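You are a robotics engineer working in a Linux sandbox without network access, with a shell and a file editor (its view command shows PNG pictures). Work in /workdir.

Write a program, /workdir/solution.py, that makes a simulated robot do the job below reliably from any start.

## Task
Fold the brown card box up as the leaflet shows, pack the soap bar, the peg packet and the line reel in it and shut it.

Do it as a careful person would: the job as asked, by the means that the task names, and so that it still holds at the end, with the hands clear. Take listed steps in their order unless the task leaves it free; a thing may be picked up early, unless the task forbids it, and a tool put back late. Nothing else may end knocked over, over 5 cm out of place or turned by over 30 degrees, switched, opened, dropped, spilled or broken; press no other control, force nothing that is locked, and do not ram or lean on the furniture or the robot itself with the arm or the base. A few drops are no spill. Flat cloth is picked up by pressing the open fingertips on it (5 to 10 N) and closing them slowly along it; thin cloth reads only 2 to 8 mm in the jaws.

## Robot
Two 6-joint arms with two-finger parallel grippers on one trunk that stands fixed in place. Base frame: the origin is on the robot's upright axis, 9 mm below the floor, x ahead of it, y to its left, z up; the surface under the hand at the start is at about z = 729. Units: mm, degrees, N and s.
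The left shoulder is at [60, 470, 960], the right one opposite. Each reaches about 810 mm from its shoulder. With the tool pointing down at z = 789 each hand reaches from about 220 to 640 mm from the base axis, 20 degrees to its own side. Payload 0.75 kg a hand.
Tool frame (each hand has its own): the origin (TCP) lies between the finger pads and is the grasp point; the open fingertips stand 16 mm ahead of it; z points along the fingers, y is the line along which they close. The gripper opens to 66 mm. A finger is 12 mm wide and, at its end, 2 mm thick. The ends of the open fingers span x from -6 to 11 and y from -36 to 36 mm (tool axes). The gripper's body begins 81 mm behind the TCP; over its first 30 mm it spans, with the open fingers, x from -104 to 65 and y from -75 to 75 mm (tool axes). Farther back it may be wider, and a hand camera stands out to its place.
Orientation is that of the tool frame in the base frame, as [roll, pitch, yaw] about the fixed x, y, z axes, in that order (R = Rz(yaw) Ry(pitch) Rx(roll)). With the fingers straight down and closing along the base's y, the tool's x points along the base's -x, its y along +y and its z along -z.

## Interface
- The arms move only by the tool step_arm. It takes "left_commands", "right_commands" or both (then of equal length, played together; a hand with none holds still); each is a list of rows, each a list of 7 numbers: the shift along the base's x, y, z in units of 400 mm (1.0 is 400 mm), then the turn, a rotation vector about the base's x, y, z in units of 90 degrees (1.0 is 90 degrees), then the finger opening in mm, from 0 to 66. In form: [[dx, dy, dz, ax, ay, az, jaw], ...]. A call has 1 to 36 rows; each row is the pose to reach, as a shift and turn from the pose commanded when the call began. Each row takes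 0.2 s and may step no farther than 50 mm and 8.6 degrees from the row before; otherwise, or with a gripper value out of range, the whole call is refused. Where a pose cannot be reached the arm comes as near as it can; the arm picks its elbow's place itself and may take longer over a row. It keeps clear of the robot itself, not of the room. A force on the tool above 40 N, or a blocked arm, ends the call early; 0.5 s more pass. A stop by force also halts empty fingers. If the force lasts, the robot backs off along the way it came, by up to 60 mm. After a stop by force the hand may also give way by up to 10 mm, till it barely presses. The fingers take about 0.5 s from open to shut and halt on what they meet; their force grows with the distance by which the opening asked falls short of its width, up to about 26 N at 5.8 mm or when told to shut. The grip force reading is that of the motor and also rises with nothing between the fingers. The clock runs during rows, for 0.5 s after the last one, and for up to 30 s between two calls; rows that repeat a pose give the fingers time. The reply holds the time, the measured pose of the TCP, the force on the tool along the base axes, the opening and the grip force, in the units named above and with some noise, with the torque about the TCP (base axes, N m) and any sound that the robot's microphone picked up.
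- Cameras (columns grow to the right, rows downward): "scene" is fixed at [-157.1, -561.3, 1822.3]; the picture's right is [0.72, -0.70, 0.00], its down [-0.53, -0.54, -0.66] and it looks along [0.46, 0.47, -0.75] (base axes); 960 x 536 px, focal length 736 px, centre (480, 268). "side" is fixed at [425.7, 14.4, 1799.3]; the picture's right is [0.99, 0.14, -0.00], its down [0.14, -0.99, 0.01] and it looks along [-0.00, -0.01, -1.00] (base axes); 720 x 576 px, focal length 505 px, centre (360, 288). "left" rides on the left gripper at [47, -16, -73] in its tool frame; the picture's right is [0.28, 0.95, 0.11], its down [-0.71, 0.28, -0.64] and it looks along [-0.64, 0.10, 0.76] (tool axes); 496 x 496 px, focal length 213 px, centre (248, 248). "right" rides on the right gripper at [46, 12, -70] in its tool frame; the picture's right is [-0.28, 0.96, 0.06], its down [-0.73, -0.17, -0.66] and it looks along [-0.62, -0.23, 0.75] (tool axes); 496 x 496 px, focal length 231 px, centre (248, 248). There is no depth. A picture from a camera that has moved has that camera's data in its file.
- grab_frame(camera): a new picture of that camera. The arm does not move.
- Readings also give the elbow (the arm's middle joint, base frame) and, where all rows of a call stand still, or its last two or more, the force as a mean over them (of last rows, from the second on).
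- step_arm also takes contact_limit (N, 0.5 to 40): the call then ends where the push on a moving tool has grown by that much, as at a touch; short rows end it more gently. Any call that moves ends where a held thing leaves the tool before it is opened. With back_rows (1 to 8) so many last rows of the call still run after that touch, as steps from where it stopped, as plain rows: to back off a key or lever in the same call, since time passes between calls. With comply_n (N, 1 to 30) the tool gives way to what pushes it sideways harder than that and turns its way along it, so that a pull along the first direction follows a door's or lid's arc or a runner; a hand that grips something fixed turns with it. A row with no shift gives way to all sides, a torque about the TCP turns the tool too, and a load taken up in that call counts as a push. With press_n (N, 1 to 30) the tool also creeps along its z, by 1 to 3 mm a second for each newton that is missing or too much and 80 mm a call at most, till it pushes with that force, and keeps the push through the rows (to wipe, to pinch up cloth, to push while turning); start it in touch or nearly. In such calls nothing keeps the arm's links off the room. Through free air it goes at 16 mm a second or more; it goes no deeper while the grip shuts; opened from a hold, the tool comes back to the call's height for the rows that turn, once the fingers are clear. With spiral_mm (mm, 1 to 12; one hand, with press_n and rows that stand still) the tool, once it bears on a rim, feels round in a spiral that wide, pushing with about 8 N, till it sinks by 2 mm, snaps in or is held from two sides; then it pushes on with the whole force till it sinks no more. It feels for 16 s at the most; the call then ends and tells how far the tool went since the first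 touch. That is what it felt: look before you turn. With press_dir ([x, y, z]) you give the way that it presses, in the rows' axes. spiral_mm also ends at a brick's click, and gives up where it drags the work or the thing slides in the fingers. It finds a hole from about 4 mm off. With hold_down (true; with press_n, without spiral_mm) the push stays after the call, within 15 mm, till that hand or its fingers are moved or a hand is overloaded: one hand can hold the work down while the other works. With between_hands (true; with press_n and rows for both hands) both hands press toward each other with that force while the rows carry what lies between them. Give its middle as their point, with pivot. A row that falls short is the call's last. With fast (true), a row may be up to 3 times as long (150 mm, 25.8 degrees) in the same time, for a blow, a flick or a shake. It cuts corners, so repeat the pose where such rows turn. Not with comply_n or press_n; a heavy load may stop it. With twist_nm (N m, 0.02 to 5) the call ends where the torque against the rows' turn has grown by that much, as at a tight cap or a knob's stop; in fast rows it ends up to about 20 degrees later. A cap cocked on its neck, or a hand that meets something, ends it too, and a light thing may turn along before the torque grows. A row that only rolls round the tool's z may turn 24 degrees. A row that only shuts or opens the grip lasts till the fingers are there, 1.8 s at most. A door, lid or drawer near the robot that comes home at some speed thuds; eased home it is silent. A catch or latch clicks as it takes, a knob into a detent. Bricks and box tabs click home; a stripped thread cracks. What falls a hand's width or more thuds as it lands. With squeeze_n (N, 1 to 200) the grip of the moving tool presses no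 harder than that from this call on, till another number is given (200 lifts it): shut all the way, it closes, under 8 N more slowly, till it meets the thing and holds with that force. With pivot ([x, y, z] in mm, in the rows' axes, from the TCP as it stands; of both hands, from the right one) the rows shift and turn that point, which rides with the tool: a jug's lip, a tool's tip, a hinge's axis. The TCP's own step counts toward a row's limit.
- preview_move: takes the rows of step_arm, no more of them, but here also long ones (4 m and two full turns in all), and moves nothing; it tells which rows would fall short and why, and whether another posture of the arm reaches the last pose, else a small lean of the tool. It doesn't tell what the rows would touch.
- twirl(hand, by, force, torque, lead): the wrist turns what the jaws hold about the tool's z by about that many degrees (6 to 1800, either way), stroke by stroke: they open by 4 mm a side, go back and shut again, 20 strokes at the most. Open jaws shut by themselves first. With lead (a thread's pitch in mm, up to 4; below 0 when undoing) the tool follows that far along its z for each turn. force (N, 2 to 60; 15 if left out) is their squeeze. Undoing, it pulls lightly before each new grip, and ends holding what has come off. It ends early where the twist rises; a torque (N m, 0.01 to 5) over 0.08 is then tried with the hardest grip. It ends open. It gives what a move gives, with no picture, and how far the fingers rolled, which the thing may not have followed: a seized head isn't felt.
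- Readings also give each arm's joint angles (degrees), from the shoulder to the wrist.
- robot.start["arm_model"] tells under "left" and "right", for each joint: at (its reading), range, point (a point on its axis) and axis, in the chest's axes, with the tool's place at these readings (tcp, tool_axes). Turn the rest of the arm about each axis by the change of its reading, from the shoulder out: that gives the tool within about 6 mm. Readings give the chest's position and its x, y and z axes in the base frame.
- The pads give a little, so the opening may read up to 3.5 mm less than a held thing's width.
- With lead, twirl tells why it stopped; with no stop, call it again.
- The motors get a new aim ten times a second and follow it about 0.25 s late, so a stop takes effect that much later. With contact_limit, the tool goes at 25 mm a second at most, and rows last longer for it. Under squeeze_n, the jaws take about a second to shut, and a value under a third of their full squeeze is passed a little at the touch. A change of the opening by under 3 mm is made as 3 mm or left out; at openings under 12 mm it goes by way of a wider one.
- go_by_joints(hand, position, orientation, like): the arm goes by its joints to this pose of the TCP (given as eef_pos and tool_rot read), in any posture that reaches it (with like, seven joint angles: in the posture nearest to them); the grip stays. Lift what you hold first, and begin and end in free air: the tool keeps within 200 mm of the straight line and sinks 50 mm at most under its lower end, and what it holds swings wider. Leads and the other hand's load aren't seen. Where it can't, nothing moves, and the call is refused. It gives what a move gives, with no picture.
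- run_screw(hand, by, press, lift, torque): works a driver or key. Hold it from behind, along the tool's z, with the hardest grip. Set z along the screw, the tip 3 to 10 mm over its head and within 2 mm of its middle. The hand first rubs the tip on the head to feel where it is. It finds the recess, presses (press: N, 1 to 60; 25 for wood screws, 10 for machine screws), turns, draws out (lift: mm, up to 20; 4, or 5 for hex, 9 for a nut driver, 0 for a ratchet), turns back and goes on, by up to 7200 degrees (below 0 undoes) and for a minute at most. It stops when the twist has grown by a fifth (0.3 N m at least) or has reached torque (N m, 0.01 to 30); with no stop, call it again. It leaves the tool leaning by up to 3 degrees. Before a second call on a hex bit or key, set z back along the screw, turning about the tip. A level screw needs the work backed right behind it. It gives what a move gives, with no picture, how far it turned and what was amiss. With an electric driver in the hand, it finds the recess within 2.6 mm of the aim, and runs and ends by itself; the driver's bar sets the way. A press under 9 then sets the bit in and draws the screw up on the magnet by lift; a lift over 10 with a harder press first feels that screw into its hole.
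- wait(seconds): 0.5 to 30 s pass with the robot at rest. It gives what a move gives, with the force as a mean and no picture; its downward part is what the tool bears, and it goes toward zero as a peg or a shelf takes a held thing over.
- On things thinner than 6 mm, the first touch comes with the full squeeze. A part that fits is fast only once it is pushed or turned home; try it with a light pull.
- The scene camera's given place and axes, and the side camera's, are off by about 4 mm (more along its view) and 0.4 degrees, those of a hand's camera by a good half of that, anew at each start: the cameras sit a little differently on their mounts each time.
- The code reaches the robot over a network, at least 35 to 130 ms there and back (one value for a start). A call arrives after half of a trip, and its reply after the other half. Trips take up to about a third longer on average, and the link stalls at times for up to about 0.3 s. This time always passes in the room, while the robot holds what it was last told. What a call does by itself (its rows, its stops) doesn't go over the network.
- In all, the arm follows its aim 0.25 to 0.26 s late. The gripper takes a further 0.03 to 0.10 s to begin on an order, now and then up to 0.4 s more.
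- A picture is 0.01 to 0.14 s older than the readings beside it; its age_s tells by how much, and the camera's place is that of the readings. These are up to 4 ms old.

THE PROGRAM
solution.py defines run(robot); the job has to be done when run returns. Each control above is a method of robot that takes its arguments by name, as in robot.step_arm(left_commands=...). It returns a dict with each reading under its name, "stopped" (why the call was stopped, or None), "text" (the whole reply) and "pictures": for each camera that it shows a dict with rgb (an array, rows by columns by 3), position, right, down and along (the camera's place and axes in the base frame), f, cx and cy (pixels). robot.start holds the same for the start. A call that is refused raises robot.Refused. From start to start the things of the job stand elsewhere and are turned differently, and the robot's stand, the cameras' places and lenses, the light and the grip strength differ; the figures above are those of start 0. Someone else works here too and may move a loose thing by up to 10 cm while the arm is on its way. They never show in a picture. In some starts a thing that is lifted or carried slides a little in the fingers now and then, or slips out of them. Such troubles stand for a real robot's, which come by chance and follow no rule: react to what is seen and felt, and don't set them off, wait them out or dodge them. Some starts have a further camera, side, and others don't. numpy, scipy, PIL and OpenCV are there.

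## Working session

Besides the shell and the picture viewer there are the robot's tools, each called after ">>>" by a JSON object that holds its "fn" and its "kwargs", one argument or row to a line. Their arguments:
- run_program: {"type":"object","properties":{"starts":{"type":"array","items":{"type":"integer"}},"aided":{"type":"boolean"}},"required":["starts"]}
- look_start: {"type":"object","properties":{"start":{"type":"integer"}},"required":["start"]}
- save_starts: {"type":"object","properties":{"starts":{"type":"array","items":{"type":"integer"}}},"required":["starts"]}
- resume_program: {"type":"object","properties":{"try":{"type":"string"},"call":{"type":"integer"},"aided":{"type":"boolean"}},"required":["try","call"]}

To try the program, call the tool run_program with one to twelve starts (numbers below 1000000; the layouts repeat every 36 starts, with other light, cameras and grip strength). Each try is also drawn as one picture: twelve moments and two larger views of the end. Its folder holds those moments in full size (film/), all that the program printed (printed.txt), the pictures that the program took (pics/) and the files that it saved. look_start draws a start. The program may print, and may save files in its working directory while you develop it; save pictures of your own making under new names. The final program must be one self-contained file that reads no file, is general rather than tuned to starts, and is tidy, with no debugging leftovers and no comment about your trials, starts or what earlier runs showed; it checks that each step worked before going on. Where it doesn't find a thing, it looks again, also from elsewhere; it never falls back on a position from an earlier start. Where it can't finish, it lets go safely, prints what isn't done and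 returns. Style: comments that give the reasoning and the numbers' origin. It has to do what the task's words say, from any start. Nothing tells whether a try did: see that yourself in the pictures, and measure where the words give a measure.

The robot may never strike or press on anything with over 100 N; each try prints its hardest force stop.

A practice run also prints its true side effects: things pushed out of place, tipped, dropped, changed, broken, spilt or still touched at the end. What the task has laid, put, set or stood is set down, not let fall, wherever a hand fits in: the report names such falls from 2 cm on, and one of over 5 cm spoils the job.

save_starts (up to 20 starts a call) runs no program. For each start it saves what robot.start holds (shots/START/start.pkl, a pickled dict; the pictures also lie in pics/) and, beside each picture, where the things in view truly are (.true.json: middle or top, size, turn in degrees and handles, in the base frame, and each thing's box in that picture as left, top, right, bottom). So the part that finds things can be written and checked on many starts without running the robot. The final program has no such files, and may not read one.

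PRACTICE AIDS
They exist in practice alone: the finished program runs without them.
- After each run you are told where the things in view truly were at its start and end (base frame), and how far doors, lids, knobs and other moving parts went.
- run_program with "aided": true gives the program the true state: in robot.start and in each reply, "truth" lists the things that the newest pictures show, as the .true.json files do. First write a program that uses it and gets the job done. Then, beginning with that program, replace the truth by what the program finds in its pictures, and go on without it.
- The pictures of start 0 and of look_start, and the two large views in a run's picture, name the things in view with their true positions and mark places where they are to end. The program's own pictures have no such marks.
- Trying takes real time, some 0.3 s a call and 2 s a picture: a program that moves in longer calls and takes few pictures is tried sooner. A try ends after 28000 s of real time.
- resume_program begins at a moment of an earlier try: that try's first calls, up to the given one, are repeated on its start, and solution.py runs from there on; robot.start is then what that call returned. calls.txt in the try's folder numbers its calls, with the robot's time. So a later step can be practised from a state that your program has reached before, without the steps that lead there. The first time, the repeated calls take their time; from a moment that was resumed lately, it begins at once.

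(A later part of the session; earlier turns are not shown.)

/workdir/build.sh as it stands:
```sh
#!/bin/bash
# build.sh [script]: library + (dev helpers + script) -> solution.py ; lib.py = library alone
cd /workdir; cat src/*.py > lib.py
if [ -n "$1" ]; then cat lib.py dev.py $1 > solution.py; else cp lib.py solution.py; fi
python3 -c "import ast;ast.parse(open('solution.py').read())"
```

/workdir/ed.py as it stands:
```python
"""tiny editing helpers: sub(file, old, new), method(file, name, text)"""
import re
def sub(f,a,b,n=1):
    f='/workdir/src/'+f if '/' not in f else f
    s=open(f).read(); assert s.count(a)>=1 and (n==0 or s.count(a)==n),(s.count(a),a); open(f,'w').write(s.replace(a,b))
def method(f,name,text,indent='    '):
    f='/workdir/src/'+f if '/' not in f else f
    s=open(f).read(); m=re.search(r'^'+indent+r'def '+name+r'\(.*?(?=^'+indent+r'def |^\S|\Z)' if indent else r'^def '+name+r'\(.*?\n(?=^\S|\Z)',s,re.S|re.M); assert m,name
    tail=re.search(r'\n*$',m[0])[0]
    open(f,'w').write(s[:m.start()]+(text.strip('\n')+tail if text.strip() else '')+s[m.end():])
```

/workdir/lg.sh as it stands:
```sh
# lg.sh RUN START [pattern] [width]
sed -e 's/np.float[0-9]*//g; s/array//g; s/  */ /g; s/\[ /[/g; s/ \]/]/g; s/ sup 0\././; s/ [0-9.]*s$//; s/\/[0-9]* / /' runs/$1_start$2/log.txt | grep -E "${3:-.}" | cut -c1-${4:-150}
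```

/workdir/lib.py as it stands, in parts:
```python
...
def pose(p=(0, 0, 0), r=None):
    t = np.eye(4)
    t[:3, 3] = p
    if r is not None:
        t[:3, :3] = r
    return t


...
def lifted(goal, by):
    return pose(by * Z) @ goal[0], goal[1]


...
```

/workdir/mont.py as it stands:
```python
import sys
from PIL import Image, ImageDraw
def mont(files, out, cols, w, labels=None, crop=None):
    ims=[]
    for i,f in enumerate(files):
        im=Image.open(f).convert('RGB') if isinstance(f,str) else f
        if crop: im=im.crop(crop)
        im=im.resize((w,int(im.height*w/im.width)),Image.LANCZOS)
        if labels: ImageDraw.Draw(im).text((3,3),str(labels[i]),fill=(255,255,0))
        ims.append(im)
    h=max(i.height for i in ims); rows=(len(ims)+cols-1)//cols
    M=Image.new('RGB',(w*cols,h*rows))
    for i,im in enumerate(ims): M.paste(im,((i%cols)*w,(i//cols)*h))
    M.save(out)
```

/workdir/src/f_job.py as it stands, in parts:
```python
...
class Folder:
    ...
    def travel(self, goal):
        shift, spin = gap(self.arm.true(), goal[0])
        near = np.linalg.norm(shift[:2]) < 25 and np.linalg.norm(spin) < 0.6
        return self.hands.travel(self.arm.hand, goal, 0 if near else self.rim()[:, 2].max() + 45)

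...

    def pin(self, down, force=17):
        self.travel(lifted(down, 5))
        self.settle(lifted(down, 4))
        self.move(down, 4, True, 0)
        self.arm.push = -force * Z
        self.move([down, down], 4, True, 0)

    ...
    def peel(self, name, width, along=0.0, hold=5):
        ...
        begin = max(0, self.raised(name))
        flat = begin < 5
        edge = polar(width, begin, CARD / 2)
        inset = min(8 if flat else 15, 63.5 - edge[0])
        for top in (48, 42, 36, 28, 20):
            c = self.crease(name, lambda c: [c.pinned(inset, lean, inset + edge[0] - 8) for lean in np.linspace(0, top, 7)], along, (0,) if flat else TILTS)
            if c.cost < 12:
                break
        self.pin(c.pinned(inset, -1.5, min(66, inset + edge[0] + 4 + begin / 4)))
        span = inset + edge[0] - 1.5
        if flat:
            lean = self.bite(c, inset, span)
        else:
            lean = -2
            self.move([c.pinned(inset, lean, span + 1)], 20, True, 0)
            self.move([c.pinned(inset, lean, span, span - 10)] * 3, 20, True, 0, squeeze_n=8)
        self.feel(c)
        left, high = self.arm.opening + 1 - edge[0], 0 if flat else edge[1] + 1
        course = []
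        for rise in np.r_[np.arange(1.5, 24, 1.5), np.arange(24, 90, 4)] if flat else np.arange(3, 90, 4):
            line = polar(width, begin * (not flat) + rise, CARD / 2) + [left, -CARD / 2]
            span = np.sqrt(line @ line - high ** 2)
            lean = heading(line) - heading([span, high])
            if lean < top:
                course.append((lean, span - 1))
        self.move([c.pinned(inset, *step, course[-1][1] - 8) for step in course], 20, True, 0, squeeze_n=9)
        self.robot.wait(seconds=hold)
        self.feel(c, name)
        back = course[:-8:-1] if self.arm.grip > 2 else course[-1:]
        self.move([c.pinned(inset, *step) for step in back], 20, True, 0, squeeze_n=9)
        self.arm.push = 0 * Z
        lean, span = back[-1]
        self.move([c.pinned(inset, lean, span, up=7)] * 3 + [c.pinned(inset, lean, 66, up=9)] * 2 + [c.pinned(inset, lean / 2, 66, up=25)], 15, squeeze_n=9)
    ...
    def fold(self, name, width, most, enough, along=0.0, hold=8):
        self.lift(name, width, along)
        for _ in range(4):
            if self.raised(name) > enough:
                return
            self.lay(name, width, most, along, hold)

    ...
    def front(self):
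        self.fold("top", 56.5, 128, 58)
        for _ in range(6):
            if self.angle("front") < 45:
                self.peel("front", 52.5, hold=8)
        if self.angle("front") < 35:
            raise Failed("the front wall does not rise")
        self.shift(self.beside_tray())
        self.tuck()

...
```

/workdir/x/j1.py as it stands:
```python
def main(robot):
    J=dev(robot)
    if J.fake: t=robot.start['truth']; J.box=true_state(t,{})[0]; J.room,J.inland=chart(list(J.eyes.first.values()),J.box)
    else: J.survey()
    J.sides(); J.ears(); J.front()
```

View /workdir/v/a.png

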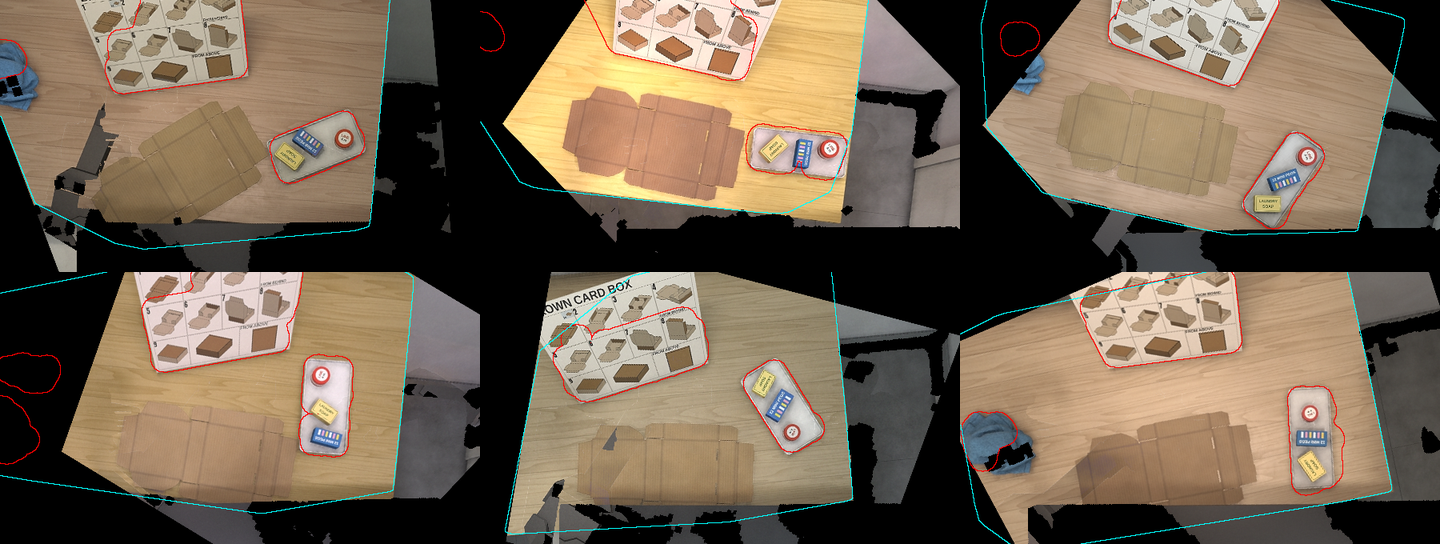

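```bash
cd /workdir && sh lg.sh 074 18 | tail -32 | cut -c1-125 | sed 's/ s-=.*//' ; ls runs/074_start18/ ; grep -ln "52.5" x/*.py | tail -4
```

```text
310 shifted [398.7 321.9 719.8] yaw -0.2 tilt 0
 # crease top 0.6 (0, -1)
 # -3.2
 in -2.3,0.8 out 55.2,-2.0 (-2.1) F [6.7 -8.9 15.1] o 57.5 g 8.0 
 in -4.2,2.2 out 28.1,36.8 (52.6) F [5.1 -5. 14.5] o 47.3 g 0.0 -0 4 -1 
324 free [393.5 328.6 719.8] yaw -0.2 tilt 0 top=3.4 inner=-1.3
 # crease top 0.3 (0, -1)
 # -3.0
 in -0.8,1.3 out 55.2,-1.4 (-1.5) F [3.2 -5.9 15.6] o 56.1 g 8.6 
 in -1.0,3.7 out 33.6,41.6 (51.1) F [0.5 -7.3 15.5] o 51.3 g 8.2 -0 37 16 
337 free [395.3 335.5 719.8] yaw -0.8 tilt 0 top=16.7 inner=3.4
 # crease top 0.2 (0, -1)
 in -7.6,1.5 out 50.4,-0.6 (-0.6) F [1.1 -1.6 16.6] o 58.1 g 5.8 
 in -4.2,3.7 out 27.4,38.4 (54.5) F [1.2 -6.9 15.9] o 46.9 g 4.0 -0 55 17 
351 free [395.1 344. 719.7] yaw -0.8 tilt 0 top=28.4 inner=5.3
 # crease top 0.2 (0, -1)
 in -14.3,1.4 out 39.8,-1.0 (-1.5) F [-0.4 1.7 15.8] o 54.1 g 3.8 
 in -13.5,2.8 out 12.5,29.7 (67.1) F [3. -1.3 17.] o 37.4 g 0.2 -0 89 15 
363 free [392.3 344.3 719.8] yaw -0.6 tilt 0 top=49.6 inner=5.6
 # crease top 0.2 (0, -1)
 # [26. 150. 45. 14.]
 in -23.0,3.0 out -13.5,12.3 (137.6) F [3.3 -7.4 14.9] o 13.3 g 0.0 -0 136 12 
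376 laid [390.3 351.1 719.8] yaw -0.6 tilt 0 top=80.1 inner=6.3
 # crease front 0.4 (0, -1)
 # -2.9
 in -4.6,1.8 out 50.0,-0.8 (-1.0) F [4. -5.3 13.6] o 54.7 g 6.9 
 in -4.5,3.9 out 28.9,39.8 (54.0) F [1.4 -8.2 18.5] o 49.0 g 7.0 48 94 6 89 89 87 86 
389 free [390. 364.6 719.9] yaw -0.9 tilt 0 front=25.2 top=80.6 inner=6.3
 # crease front 0.7 (0, -1)
 in -13.4,1.5 out 43.7,-0.7 (-1.0) F [1.7 -2. 18.4] o 57.1 g 9.3 
 in -11.4,3.7 out 16.7,33.8 (63.7) F [-1. -5.1 18.5] o 41.1 g 7.2 91 80 6 89 88 93 93 
401 free [391.9 380.1 719.8] yaw -0.5 tilt 0 front=51.8 top=79.5 inner=6.3
calls.txt
film
film.png
log.txt
pics
printed.txt
solution.py
t001_side_begin.png
t002_left_begin.png
t003_side_shifted.png
t004_left_shifted.png
t005_side_shifted.png
t006_left_shifted.png
t007_side_free.png
t008_left_free.png
t009_side_free.png
t010_left_free.png
t011_side_free.png
t012_left_free.png
t013_side_free.png
t014_left_free.png
t015_side_laid.png
t016_left_laid.png
t017_side_free.png
t018_left_free.png
t019_side_free.png
t020_left_free.png
x/g5.py
x/g6.py
```

```bash
cd /workdir && rm -f v/a.png; python3 -c "
from mont import mont; import glob
f=['runs/074_start18/t016_left_laid.png']+sorted(glob.glob('runs/074_start18/pics/*left.png'))[-4:-1]
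mont(f,'v/a.png',4,370,[a[-14:] for a in f])"; sed -n '/def peel/,/def lift/p' runs/074_start18/solution.py | head -16; tail -12 runs/074_start18/solution.py | cut -c1-200
```

```text
    def peel(self, name, width, along=0.0, hold=5):
        """Lift a flap by its edge."""
        begin = max(0, self.raised(name))
        edge = polar(width, begin, CARD / 2)
        inset = min(2.5 if name == "inner" else 15, 62.5 - edge[0])
        flat = begin < 3
        for top in (48, 42, 36, 28, 20):
            c = self.crease(name, lambda c: [c.hand([-inset, 1], lean, inset + edge[0] - 8, -1) for lean in np.linspace(0, top, 7)], along, (0,) if flat else TILTS)
            if c.cost < 12:
                break
        opening = min(66, inset + edge[0] + 4 + begin / 4)
        self.pin(c.hand([-inset, 1], -1.5, opening, -1))
        lean = -2
        span = inset + edge[0] - 1.5
        if flat:
            card = self.tips(c)[0, 1]
    try: main(robot)
    except Failed as e: log('FAILED',e)
def ang(J,n):
    a={}; true_state(J.robot.grab_frame(camera='left' if n!='front' else 'scene')['truth'],a); return a.get(n) if n not in('top','front','inner') else ' '.join(f'{a[k]:.0f}' if k in a else '?' for k i
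def st(J,c):
    A=J.arm; t=apply(inverse(c.frame)@A.true(),[[c.corner,s*c.flip*A.opening/2,16] for s in (-1,1)])
    return f"in {t[0,1]:.1f},{t[0,2]:.1f} out {t[1,1]:.1f},{t[1,2]:.1f} ({heading(t[1,1:]):.1f}) F {A.force} o {A.opening} g {J.hands.reply[A.hand+'_grasp_force']}"
def main(robot):
    J=dev(robot); J.look('begin')
    for s in (-1,1): J.shift(s,pose([400,320,J.box[2,3]]))
    J.fold('top',56.5,150,74)
    for i in range(2): J.peel('front',52.5,hold=8)
```

View /workdir/v/a.png

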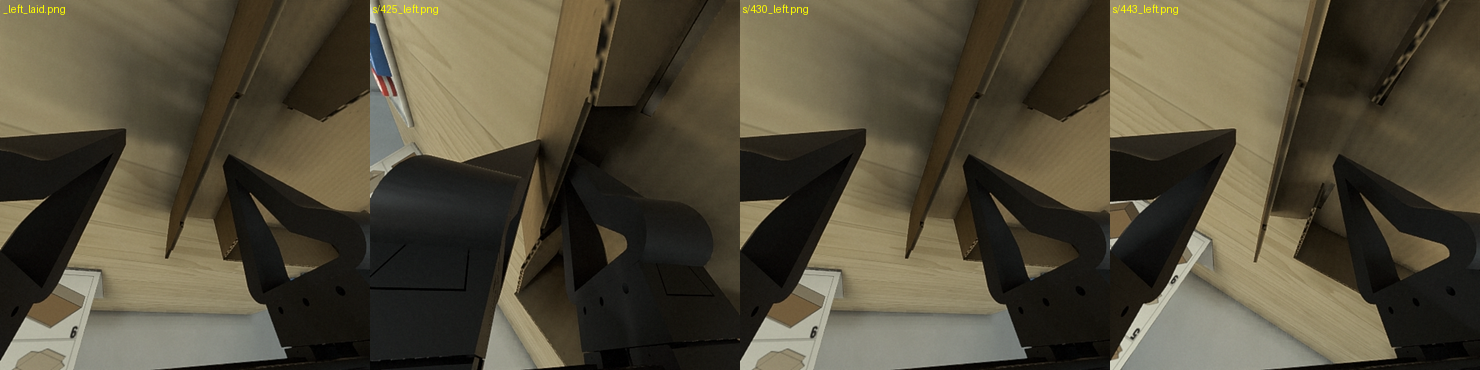

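```bash
cd /workdir && python3 - <<'EOF'
from ed import *
F='f_job.py'
sub(F,'self.fold("top", 56.5, 128, 58)','self.fold("top", 56.5, 146, 79)')
sub(F,'''    def pin(self, down, force=17):
        self.travel(lifted(down, 5))
''','''    def pin(self, down, aside=0 * Z, force=17):
        self.travel((pose(aside + 5 * Z) @ down[0], down[1]))
''')
sub(F,'min(66, inset + edge[0] + 4 + begin / 4)))','min(66, inset + edge[0] + 5 + begin / 4)), 9 * (name == "front") * c.frame[:3, 1])')
sub(F,'''            if lean < top:
''','''            if lean < top and (left > 0.5 or not course):
''')
EOF
./build.sh x/j1.py && python3 fake.py 1
```

```text
1 ok 214 453
```

>>> {"fn": "run_program", "kwargs": {
  "starts": [4,12,22,30,35],
  "aided": true
}}

```text
start 4: the program ran to its end; ended at 916 s after 500 calls; force stops 2, the hardest at 45 N; side effects: none; picture: runs/103_start4/film.png
truly, at the start (base frame, mm): brown card box middle [383.0, 296.0, 724.0], turned -21.0 degrees; soap bar middle [451.0, 3.0, 737.0], turned -14.0 degrees; brown card box inside top [384.0, 297.0, 725.0], turned -21.0 degrees; peg packet middle [443.0, -103.0, 737.0], turned -51.0 degrees; line reel middle [423.0, -172.0, 737.0], turned 88.0 degrees; small white tray middle [429.0, -103.0, 729.0], turned 176.0 degrees; brown card box right back ear middle [537.0, 360.0, 724.0], turned to 0.0 degrees (shut 90.0, open 0.0); brown card box back wall middle [423.0, 403.0, 724.0], turned to -0.0 degrees (shut 90.0, open 0.0); brown card box right side middle [497.0, 253.0, 724.0], turned to 0.0 degrees (shut 90.0, open 0.0); brown card box right lid wing middle [568.0, 469.0, 724.0], turned to 0.0 degrees (shut 90.0, open 0.0); brown card box lid middle [462.0, 506.0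, 724.0], turned to 0.0 degrees (shut 90.0, open 0.0); brown card box left back ear middle [309.0, 446.0, 724.0], turned to 0.0 degrees (shut 90.0, open 0.0); card box leaflet middle [757.0, 303.0, 855.0], turned -87.0 degrees; brown card box inner wall middle [322.0, 135.0, 724.0], turned to -0.0 degrees (shut 90.0, open 0.0); brown card box left side middle [269.0, 339.0, 724.0], turned to 0.0 degrees (shut 90.0, open 0.0); brown card box left lid wing middle [358.0, 548.0, 724.0], turned to 0.0 degrees (shut 90.0, open 0.0)
truly, at the end (base frame, mm): brown card box middle [301.0, 130.0, 724.0], turned 24.0 degrees; soap bar middle [450.0, -3.0, 737.0], turned -13.0 degrees; brown card box inside top [300.0, 131.0, 725.0], turned 24.0 degrees; peg packet middle [445.0, -109.0, 737.0], turned -50.0 degrees; line reel middle [425.0, -179.0, 737.0], turned 89.0 degrees; brown card box right lid wing middle [308.0, 383.0, 724.0], turned to 0.1 degrees (shut 90.0, open 0.0); brown card box lid middle [208.0, 334.0, 724.0], turned to 0.0 degrees (shut 90.0, open 0.0); brown card box right back ear middle [326.0, 239.0, 750.0], turned to 84.1 degrees (shut 90.0, open 0.0); brown card box lid flap middle [164.0, 429.0, 724.0], turned to 0.0 degrees (shut 90.0, open 0.0); brown card box back wall middle [253.0, 234.0, 724.0], turned to -0.0 degrees (shut 90.0, open 0.0); brown card box left back ear middle [202.0, 181.0, 750.0], turned to 85.5 degrees (shut 90.0, open 0.0); brown card box right side middle [389.0, 170.0, 749.0], turned to 89.2 degrees (shut 90.0, open 0.0); brown card box left side middle [213.0, 90.0, 749.0], turned to 89.1 degrees (shut 90.0, open 0.0); brown card box right front ear middle [399.0, 78.0, 750.0], turned to 86.6 degrees (shut 90.0, open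 0.0); brown card box inner wall middle [341.0, 42.0, 783.0], turned to 9.4 degrees (shut 90.0, open 0.0); brown card box front wall middle [345.0, 34.0, 744.0], turned to 50.8 degrees (shut 90.0, open 0.0)
truly, parts that move: brown card box right back ear turns from 90 (shut) to 0 (open) degrees: 0 at the start, -31.6 to 143 on the way, 84.1 at the end; brown card box back wall turns from 90 (shut) to 0 (open) degrees: -0 at the start, -1.1 to 1.5 on the way, -0 at the end; brown card box right side turns from 90 (shut) to 0 (open) degrees: 0 at the start, 0 to 148.9 on the way, 89.2 at the end; brown card box right lid wing turns from 90 (shut) to 0 (open) degrees: 0 at the start, 0 to 0.1 on the way, 0.1 at the end; brown card box lid turns from 90 (shut) to 0 (open) degrees: 0 at the start, -0.8 to 0.2 on the way, 0 at the end; brown card box left back ear turns from 90 (shut) to 0 (open) degrees: 0 at the start, -32.7 to 146.1 on the way, 85.5 at the end; brown card box inner wall turns from 90 (shut) to 0 (open) degrees: -0 at the start, -0.9 to 22.7 on the way, 9.4 at the end; brown card box left side turns from 90 (shut) to 0 (open) degrees: 0 at the start, 0 to 149.3 on the way, 89.1 at the end

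start 12: the program ran to its end; ended at 936 s after 496 calls; force stops 1, the hardest at 48 N; side effects: none; picture: runs/103_start12/film.png
truly, at the start (base frame, mm): brown card box middle [441.0, 279.0, 718.0], turned -12.0 degrees; soap bar middle [430.0, -14.0, 731.0], turned 132.0 degrees; brown card box inside top [442.0, 281.0, 720.0], turned -12.0 degrees; peg packet middle [413.0, -103.0, 731.0], turned 170.0 degrees; line reel middle [427.0, -182.0, 732.0], turned -142.0 degrees; small white tray middle [419.0, -96.0, 723.0], turned 173.0 degrees; brown card box left side middle [322.0, 305.0, 718.0], turned to 0.0 degrees (shut 90.0, open 0.0); brown card box inner wall middle [406.0, 111.0, 718.0], turned to -0.0 degrees (shut 90.0, open 0.0); brown card box left front ear middle [298.0, 192.0, 718.0], turned to -0.0 degrees (shut 90.0, open 0.0); brown card box front wall middle [417.0, 167.0, 718.0], turned to -0.0 degrees (shut 90.0, open 0.0); brown card box left back ear middle [346.0, 417.0, 718.0], turned to 0.0 degrees (shut 90.0, open 0.0); brown card box wall top middle [411.0, 139.0, 718.0], turned to -0.0 degrees (shut 90.0, open 0.0); brown card box back wall middle [465.0, 392.0, 718.0], turned to -0.0 degrees (shut 90.0, open 0.0); brown card box right side middle [561.0, 254.0, 718.0], turned to 0.0 degrees (shut 90.0, open 0.0); brown card box right front ear middle [537.0, 141.0, 718.0], turned to -0.0 degrees (shut 90.0, open 0.0); brown card box right back ear middle [584.0, 366.0, 718.0], turned to 0.0 degrees (shut 90.0, open 0.0)
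truly, at the end (base frame, mm): brown card box middle [331.0, 160.0, 718.0], turned 9.0 degrees; soap bar middle [430.0, -14.0, 731.0], turned 132.0 degrees; brown card box inside top [331.0, 161.0, 720.0], turned 9.0 degrees; peg packet middle [413.0, -103.0, 731.0], turned 170.0 degrees; line reel middle [427.0, -182.0, 732.0], turned -142.0 degrees; brown card box lid middle [296.0, 381.0, 718.0], turned to 0.0 degrees (shut 90.0, open 0.0); brown card box right lid wing middle [406.0, 402.0, 718.0], turned to 0.1 degrees (shut 90.0, open 0.0); brown card box lid flap middle [280.0, 485.0, 718.0], turned to 0.1 degrees (shut 90.0, open 0.0); brown card box right back ear middle [386.0, 258.0, 745.0], turned to 84.1 degrees (shut 90.0, open 0.0); brown card box back wall middle [313.0, 273.0, 718.0], turned to -0.0 degrees (shut 90.0, open 0.0); brown card box left lid wing middle [185.0, 367.0, 718.0], turned to 0.1 degrees (shut 90.0, open 0.0); brown card box left back ear middle [250.0, 236.0, 744.0], turned to 85.6 degrees (shut 90.0, open 0.0); brown card box right side middle [428.0, 175.0, 744.0], turned to 86.7 degrees (shut 90.0, open 0.0); brown card box left side middle [236.0, 145.0, 744.0], turned to 89.0 degrees (shut 90.0, open 0.0); brown card box right front ear middle [413.0, 83.0, 745.0], turned to 84.3 degrees (shut 90.0, open 0.0); brown card box inner wall middle [347.0, 61.0, 779.0], turned to 8.3 degrees (shut 90.0, open 0.0)
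truly, parts that move: brown card box left side turns from 90 (shut) to 0 (open) degrees: 0 at the start, 0 to 149 on the way, 89 at the end; brown card box inner wall turns from 90 (shut) to 0 (open) degrees: -0 at the start, -1.8 to 21.1 on the way, 8.3 at the end; brown card box left front ear turns from 90 (shut) to 0 (open) degrees: -0 at the start, -31.7 to 146.1 on the way, 86.3 at the end; brown card box front wall turns from 90 (shut) to 0 (open) degrees: -0 at the start, -0.1 to 86.7 on the way, 49.3 at the end; brown card box left back ear turns from 90 (shut) to 0 (open) degrees: 0 at the start, -32.2 to 146.6 on the way, 85.6 at the end; brown card box wall top turns from 90 (shut) to 0 (open) degrees: -0 at the start, -0 to 133.1 on the way, 79.3 at the end; brown card box back wall turns from 90 (shut) to 0 (open) degrees: -0 at the start, -0.8 to 2.5 on the way, -0 at the end; brown card box right side turns from 90 (shut) to 0 (open) degrees: 0 at the start, 0 to 144.7 on the way, 86.7 at the end

start 22: the program ran to its end; ended at 211 s after 127 calls; force stops 0; side effects: gift box is still touched; picture: runs/103_start22/film.png
truly, at the start (base frame, mm): brown card box middle [450.0, 240.0, 726.0], turned -12.0 degrees; soap bar middle [258.0, -55.0, 738.0], turned -91.0 degrees; brown card box inside top [450.0, 242.0, 727.0], turned -12.0 degrees; peg packet middle [331.0, -106.0, 740.0], turned -70.0 degrees; line reel middle [402.0, -176.0, 740.0], turned -155.0 degrees; small white tray middle [333.0, -107.0, 730.0], turned -125.0 degrees; brown card box left side middle [330.0, 266.0, 726.0], turned to 0.0 degrees (shut 90.0, open 0.0); brown card box left back ear middle [354.0, 377.0, 726.0], turned to 0.0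 degrees (shut 90.0, open 0.0); brown card box left front ear middle [307.0, 153.0, 726.0], turned to -0.0 degrees (shut 90.0, open 0.0); brown card box back wall middle [474.0, 352.0, 726.0], turned to -0.0 degrees (shut 90.0, open 0.0); brown card box inner wall middle [414.0, 72.0, 726.0], turned to -0.0 degrees (shut 90.0, open 0.0); brown card box front wall middle [426.0, 128.0, 726.0], turned to -0.0 degrees (shut 90.0, open 0.0); brown card box wall top middle [420.0, 100.0, 726.0], turned to -0.0 degrees (shut 90.0, open 0.0); brown card box right side middle [569.0, 215.0, 726.0], turned to 0.0 degrees (shut 90.0, open 0.0); brown card box left lid wing middle [388.0, 486.0, 726.0], turned to 0.0 degrees (shut 90.0, open 0.0); brown card box lid middle [497.0, 460.0, 726.0], turned to 0.0 degrees (shut 90.0, open 0.0)
truly, at the end (base frame, mm): brown card box middle [318.0, 198.0, 939.0], turned 7.0 degrees; soap bar middle [258.0, -55.0, 738.0], turned -91.0 degrees; brown card box inside top [316.0, 200.0, 939.0], turned 7.0 degrees; peg packet middle [331.0, -106.0, 740.0], turned -70.0 degrees; line reel middle [402.0, -176.0, 740.0], turned -155.0 degrees; brown card box left side middle [254.0, 190.0, 843.0], turned to 47.9 degrees (shut 90.0, open 0.0); brown card box left front ear middle [270.0, 76.0, 843.0], turned to 0.0 degrees (shut 90.0, open 0.0); brown card box left back ear middle [238.0, 303.0, 844.0], turned to 0.0 degrees (shut 90.0, open 0.0); brown card box front wall middle [334.0, 85.0, 938.0], turned to -0.1 degrees (shut 90.0, open 0.0); brown card box back wall middle [303.0, 312.0, 939.0], turned to -2.0 degrees (shut 90.0, open 0.0); brown card box wall top middle [338.0, 56.0, 938.0], turned to 0.0 degrees (shut 90.0, open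 0.0); brown card box inner wall middle [342.0, 28.0, 938.0], turned to 0.0 degrees (shut 90.0, open 0.0); brown card box right side middle [368.0, 205.0, 1050.0], turned to 0.1 degrees (shut 90.0, open 0.0); brown card box left lid wing middle [246.0, 418.0, 835.0], turned to 0.1 degrees (shut 90.0, open 0.0); brown card box right front ear middle [384.0, 91.0, 1049.0], turned to -0.0 degrees (shut 90.0, open 0.0); brown card box right back ear middle [352.0, 318.0, 1050.0], turned to -0.0 degrees (shut 90.0, open 0.0)
truly, parts that move: brown card box left side turns from 90 (shut) to 0 (open) degrees: 0 at the start, 0 to 90.7 on the way, 47.9 at the end; brown card box left back ear turns from 90 (shut) to 0 (open) degrees: 0 at the start, 0 to 0 on the way, 0 at the end; brown card box left front ear turns from 90 (shut) to 0 (open) degrees: -0 at the start, -0 to -0 on the way, 0 at the end; brown card box back wall turns from 90 (shut) to 0 (open) degrees: -0 at the start, -2.1 to -0 on the way, -2 at the end; brown card box inner wall turns from 90 (shut) to 0 (open) degrees: -0 at the start, -0 to -0 on the way, 0 at the end; brown card box front wall turns from 90 (shut) to 0 (open) degrees: -0 at the start, -0.1 to 0.1 on the way, -0.1 at the end; brown card box wall top turns from 90 (shut) to 0 (open) degrees: -0 at the start, -0 to -0 on the way, 0 at the end; brown card box right side turns from 90 (shut) to 0 (open) degrees: 0 at the start, 0 to 0.1 on the way, 0.1 at the end

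start 30: the program ran to its end; ended at 295 s after 217 calls; force stops 0; side effects: none; picture: runs/103_start30/film.png
truly, at the start (base frame, mm): brown card box middle [283.0, 244.0, 726.0], turned -2.0 degrees; soap bar middle [551.0, 16.0, 739.0], turned 150.0 degrees; brown card box inside top [283.0, 246.0, 727.0], turned -2.0 degrees; peg packet middle [484.0, -32.0, 738.0], turned -31.0 degrees; line reel middle [400.0, -69.0, 740.0], turned 153.0 degrees; brown card box right side middle [405.0, 240.0, 726.0], turned to 0.0 degrees (shut 90.0, open 0.0); brown card box right back ear middle [408.0, 354.0, 726.0], turned to 0.0 degrees (shut 90.0, open 0.0); brown card box right front ear middle [402.0, 125.0, 726.0], turned to -0.0 degrees (shut 90.0, open 0.0); brown card box back wall middle [286.0, 359.0, 726.0], turned to -0.0 degrees (shut 90.0, open 0.0); brown card box front wall middle [280.0, 129.0, 726.0], turned to -0.0 degrees (shut 90.0, open 0.0); small white tray middle [483.0, -41.0, 731.0], turned 122.0 degrees; card box leaflet middle [647.0, 417.0, 857.0], turned -72.0 degrees; brown card box right lid wing middle [402.0, 468.0, 726.0], turned to 0.0 degrees (shut 90.0, open 0.0); brown card box wall top middle [279.0, 100.0, 726.0], turned to -0.0 degrees (shut 90.0, open 0.0); brown card box inner wall middle [278.0, 72.0, 726.0], turned to -0.0 degrees (shut 90.0, open 0.0); brown card box lid middle [290.0, 468.0, 726.0], turned to 0.0 degrees (shut 90.0, open 0.0)
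truly, at the end (base frame, mm): brown card box middle [377.0, 261.0, 726.0], turned 9.0 degrees; soap bar middle [551.0, 16.0, 739.0], turned 150.0 degrees; brown card box inside top [377.0, 262.0, 728.0], turned 9.0 degrees; peg packet middle [484.0, -32.0, 738.0], turned -31.0 degrees; line reel middle [400.0, -69.0, 740.0], turned 153.0 degrees; brown card box left side middle [257.0, 243.0, 726.0], turned to 0.1 degrees (shut 90.0, open 0.0); brown card box left front ear middle [274.0, 129.0, 726.0], turned to 0.0 degrees (shut 90.0, open 0.0); brown card box left back ear middle [240.0, 356.0, 726.0], turned to 0.0 degrees (shut 90.0, open 0.0); brown card box front wall middle [394.0, 147.0, 726.0], turned to 0.0 degrees (shut 90.0, open 0.0); brown card box wall top middle [399.0, 119.0, 726.0], turned to 0.0 degrees (shut 90.0, open 0.0); brown card box back wall middle [360.0, 374.0, 726.0], turned to -0.0 degrees (shut 90.0, open 0.0); brown card box inner wall middle [403.0, 91.0, 726.0], turned to 0.0 degrees (shut 90.0, open 0.0); brown card box right side middle [498.0, 279.0, 726.0], turned to 0.0 degrees (shut 90.0, open 0.0); brown card box left lid wing middle [233.0, 469.0, 726.0], turned to 0.0 degrees (shut 90.0, open 0.0); brown card box right front ear middle [515.0, 165.0, 726.0], turned to 0.0 degrees (shut 90.0, open 0.0); brown card box lid middle [344.0, 483.0, 726.0], turned to 0.0 degrees (shut 90.0, open 0.0)
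truly, parts that move: brown card box right side turns from 90 (shut) to 0 (open) degrees: 0 at the start, 0 to 0 on the way, 0 at the end; brown card box right back ear turns from 90 (shut) to 0 (open) degrees: 0 at the start, 0 to 0 on the way, 0 at the end; brown card box right front ear turns from 90 (shut) to 0 (open) degrees: -0 at the start, -0 to -0 on the way, 0 at the end; brown card box back wall turns from 90 (shut) to 0 (open) degrees: -0 at the start, -0 to -0 on the way, -0 at the end; brown card box front wall turns from 90 (shut) to 0 (open) degrees: -0 at the start, -0 to -0 on the way, 0 at the end; brown card box right lid wing turns from 90 (shut) to 0 (open) degrees: 0 at the start, 0 to 0 on the way, 0 at the end; brown card box wall top turns from 90 (shut) to 0 (open) degrees: -0 at the start, -0 to -0 on the way, 0 at the end; brown card box inner wall turns from 90 (shut) to 0 (open) degrees: -0 at the start, -0 to -0 on the way, 0 at the end

start 35: the program ran to its end; ended at 1035 s after 534 calls; force stops 0; side effects: none; picture: runs/103_start35/film.png
truly, at the start (base frame, mm): brown card box middle [302.0, 177.0, 718.0], turned 10.0 degrees; soap bar middle [292.0, -200.0, 731.0], turned 34.0 degrees; brown card box inside top [302.0, 179.0, 720.0], turned 10.0 degrees; peg packet middle [377.0, -201.0, 732.0], turned 88.0 degrees; line reel middle [454.0, -196.0, 732.0], turned 116.0 degrees; small white tray middle [380.0, -201.0, 723.0], turned -87.0 degrees; brown card box front wall middle [322.0, 64.0, 718.0], turned to -0.0 degrees (shut 90.0, open 0.0); brown card box wall top middle [327.0, 36.0, 718.0], turned to -0.0 degrees (shut 90.0, open 0.0); brown card box right side middle [423.0, 199.0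, 718.0], turned to 0.0 degrees (shut 90.0, open 0.0); brown card box right front ear middle [442.0, 85.0, 718.0], turned to -0.0 degrees (shut 90.0, open 0.0); brown card box inner wall middle [332.0, 8.0, 718.0], turned to -0.0 degrees (shut 90.0, open 0.0); brown card box left side middle [182.0, 156.0, 718.0], turned to 0.0 degrees (shut 90.0, open 0.0); brown card box left front ear middle [202.0, 43.0, 718.0], turned to -0.0 degrees (shut 90.0, open 0.0); brown card box back wall middle [282.0, 290.0, 718.0], turned to -0.0 degrees (shut 90.0, open 0.0); brown card box right back ear middle [403.0, 311.0, 718.0], turned to 0.0 degrees (shut 90.0, open 0.0); brown card box left back ear middle [162.0, 269.0, 718.0], turned to 0.0 degrees (shut 90.0, open 0.0)
truly, at the end (base frame, mm): brown card box middle [332.0, 58.0, 718.0], turned 9.0 degrees; soap bar middle [292.0, -200.0, 731.0], turned 34.0 degrees; brown card box inside top [331.0, 60.0, 720.0], turned 9.0 degrees; peg packet middle [377.0, -201.0, 732.0], turned 88.0 degrees; line reel middle [454.0, -196.0, 732.0], turned 116.0 degrees; brown card box lid middle [295.0, 279.0, 718.0], turned to -0.0 degrees (shut 90.0, open 0.0); brown card box right lid wing middle [405.0, 301.0, 719.0], turned to 0.6 degrees (shut 90.0, open 0.0); brown card box lid flap middle [278.0, 383.0, 719.0], turned to 0.5 degrees (shut 90.0, open 0.0); brown card box right back ear middle [385.0, 157.0, 745.0], turned to 83.8 degrees (shut 90.0, open 0.0); brown card box back wall middle [313.0, 171.0, 718.0], turned to -0.0 degrees (shut 90.0, open 0.0); brown card box left lid wing middle [184.0, 265.0, 719.0], turned to 0.5 degrees (shut 90.0, open 0.0); brown card box left back ear middle [249.0, 134.0, 745.0], turned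 to 85.1 degrees (shut 90.0, open 0.0); brown card box right side middle [428.0, 74.0, 744.0], turned to 88.5 degrees (shut 90.0, open 0.0); brown card box left side middle [235.0, 42.0, 744.0], turned to 87.7 degrees (shut 90.0, open 0.0); brown card box inner wall middle [347.0, -35.0, 777.0], turned to 15.5 degrees (shut 90.0, open 0.0); brown card box right front ear middle [413.0, -17.0, 745.0], turned to 86.2 degrees (shut 90.0, open 0.0)
truly, parts that move: brown card box front wall turns from 90 (shut) to 0 (open) degrees: -0 at the start, -0.3 to 90.7 on the way, 52 at the end; brown card box wall top turns from 90 (shut) to 0 (open) degrees: -0 at the start, -0 to 135.9 on the way, 81.2 at the end; brown card box right side turns from 90 (shut) to 0 (open) degrees: 0 at the start, 0 to 147.7 on the way, 88.5 at the end; brown card box right front ear turns from 90 (shut) to 0 (open) degrees: -0 at the start, -27.8 to 142.9 on the way, 86.2 at the end; brown card box inner wall turns from 90 (shut) to 0 (open) degrees: -0 at the start, -1.3 to 32.3 on the way, 15.5 at the end; brown card box left side turns from 90 (shut) to 0 (open) degrees: 0 at the start, 0 to 146.6 on the way, 87.7 at the end; brown card box left front ear turns from 90 (shut) to 0 (open) degrees: -0 at the start, -27.9 to 146.6 on the way, 86.5 at the end; brown card box back wall turns from 90 (shut) to 0 (open) degrees: -0 at the start, -1.4 to 1.4 on the way, -0 at the end
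```

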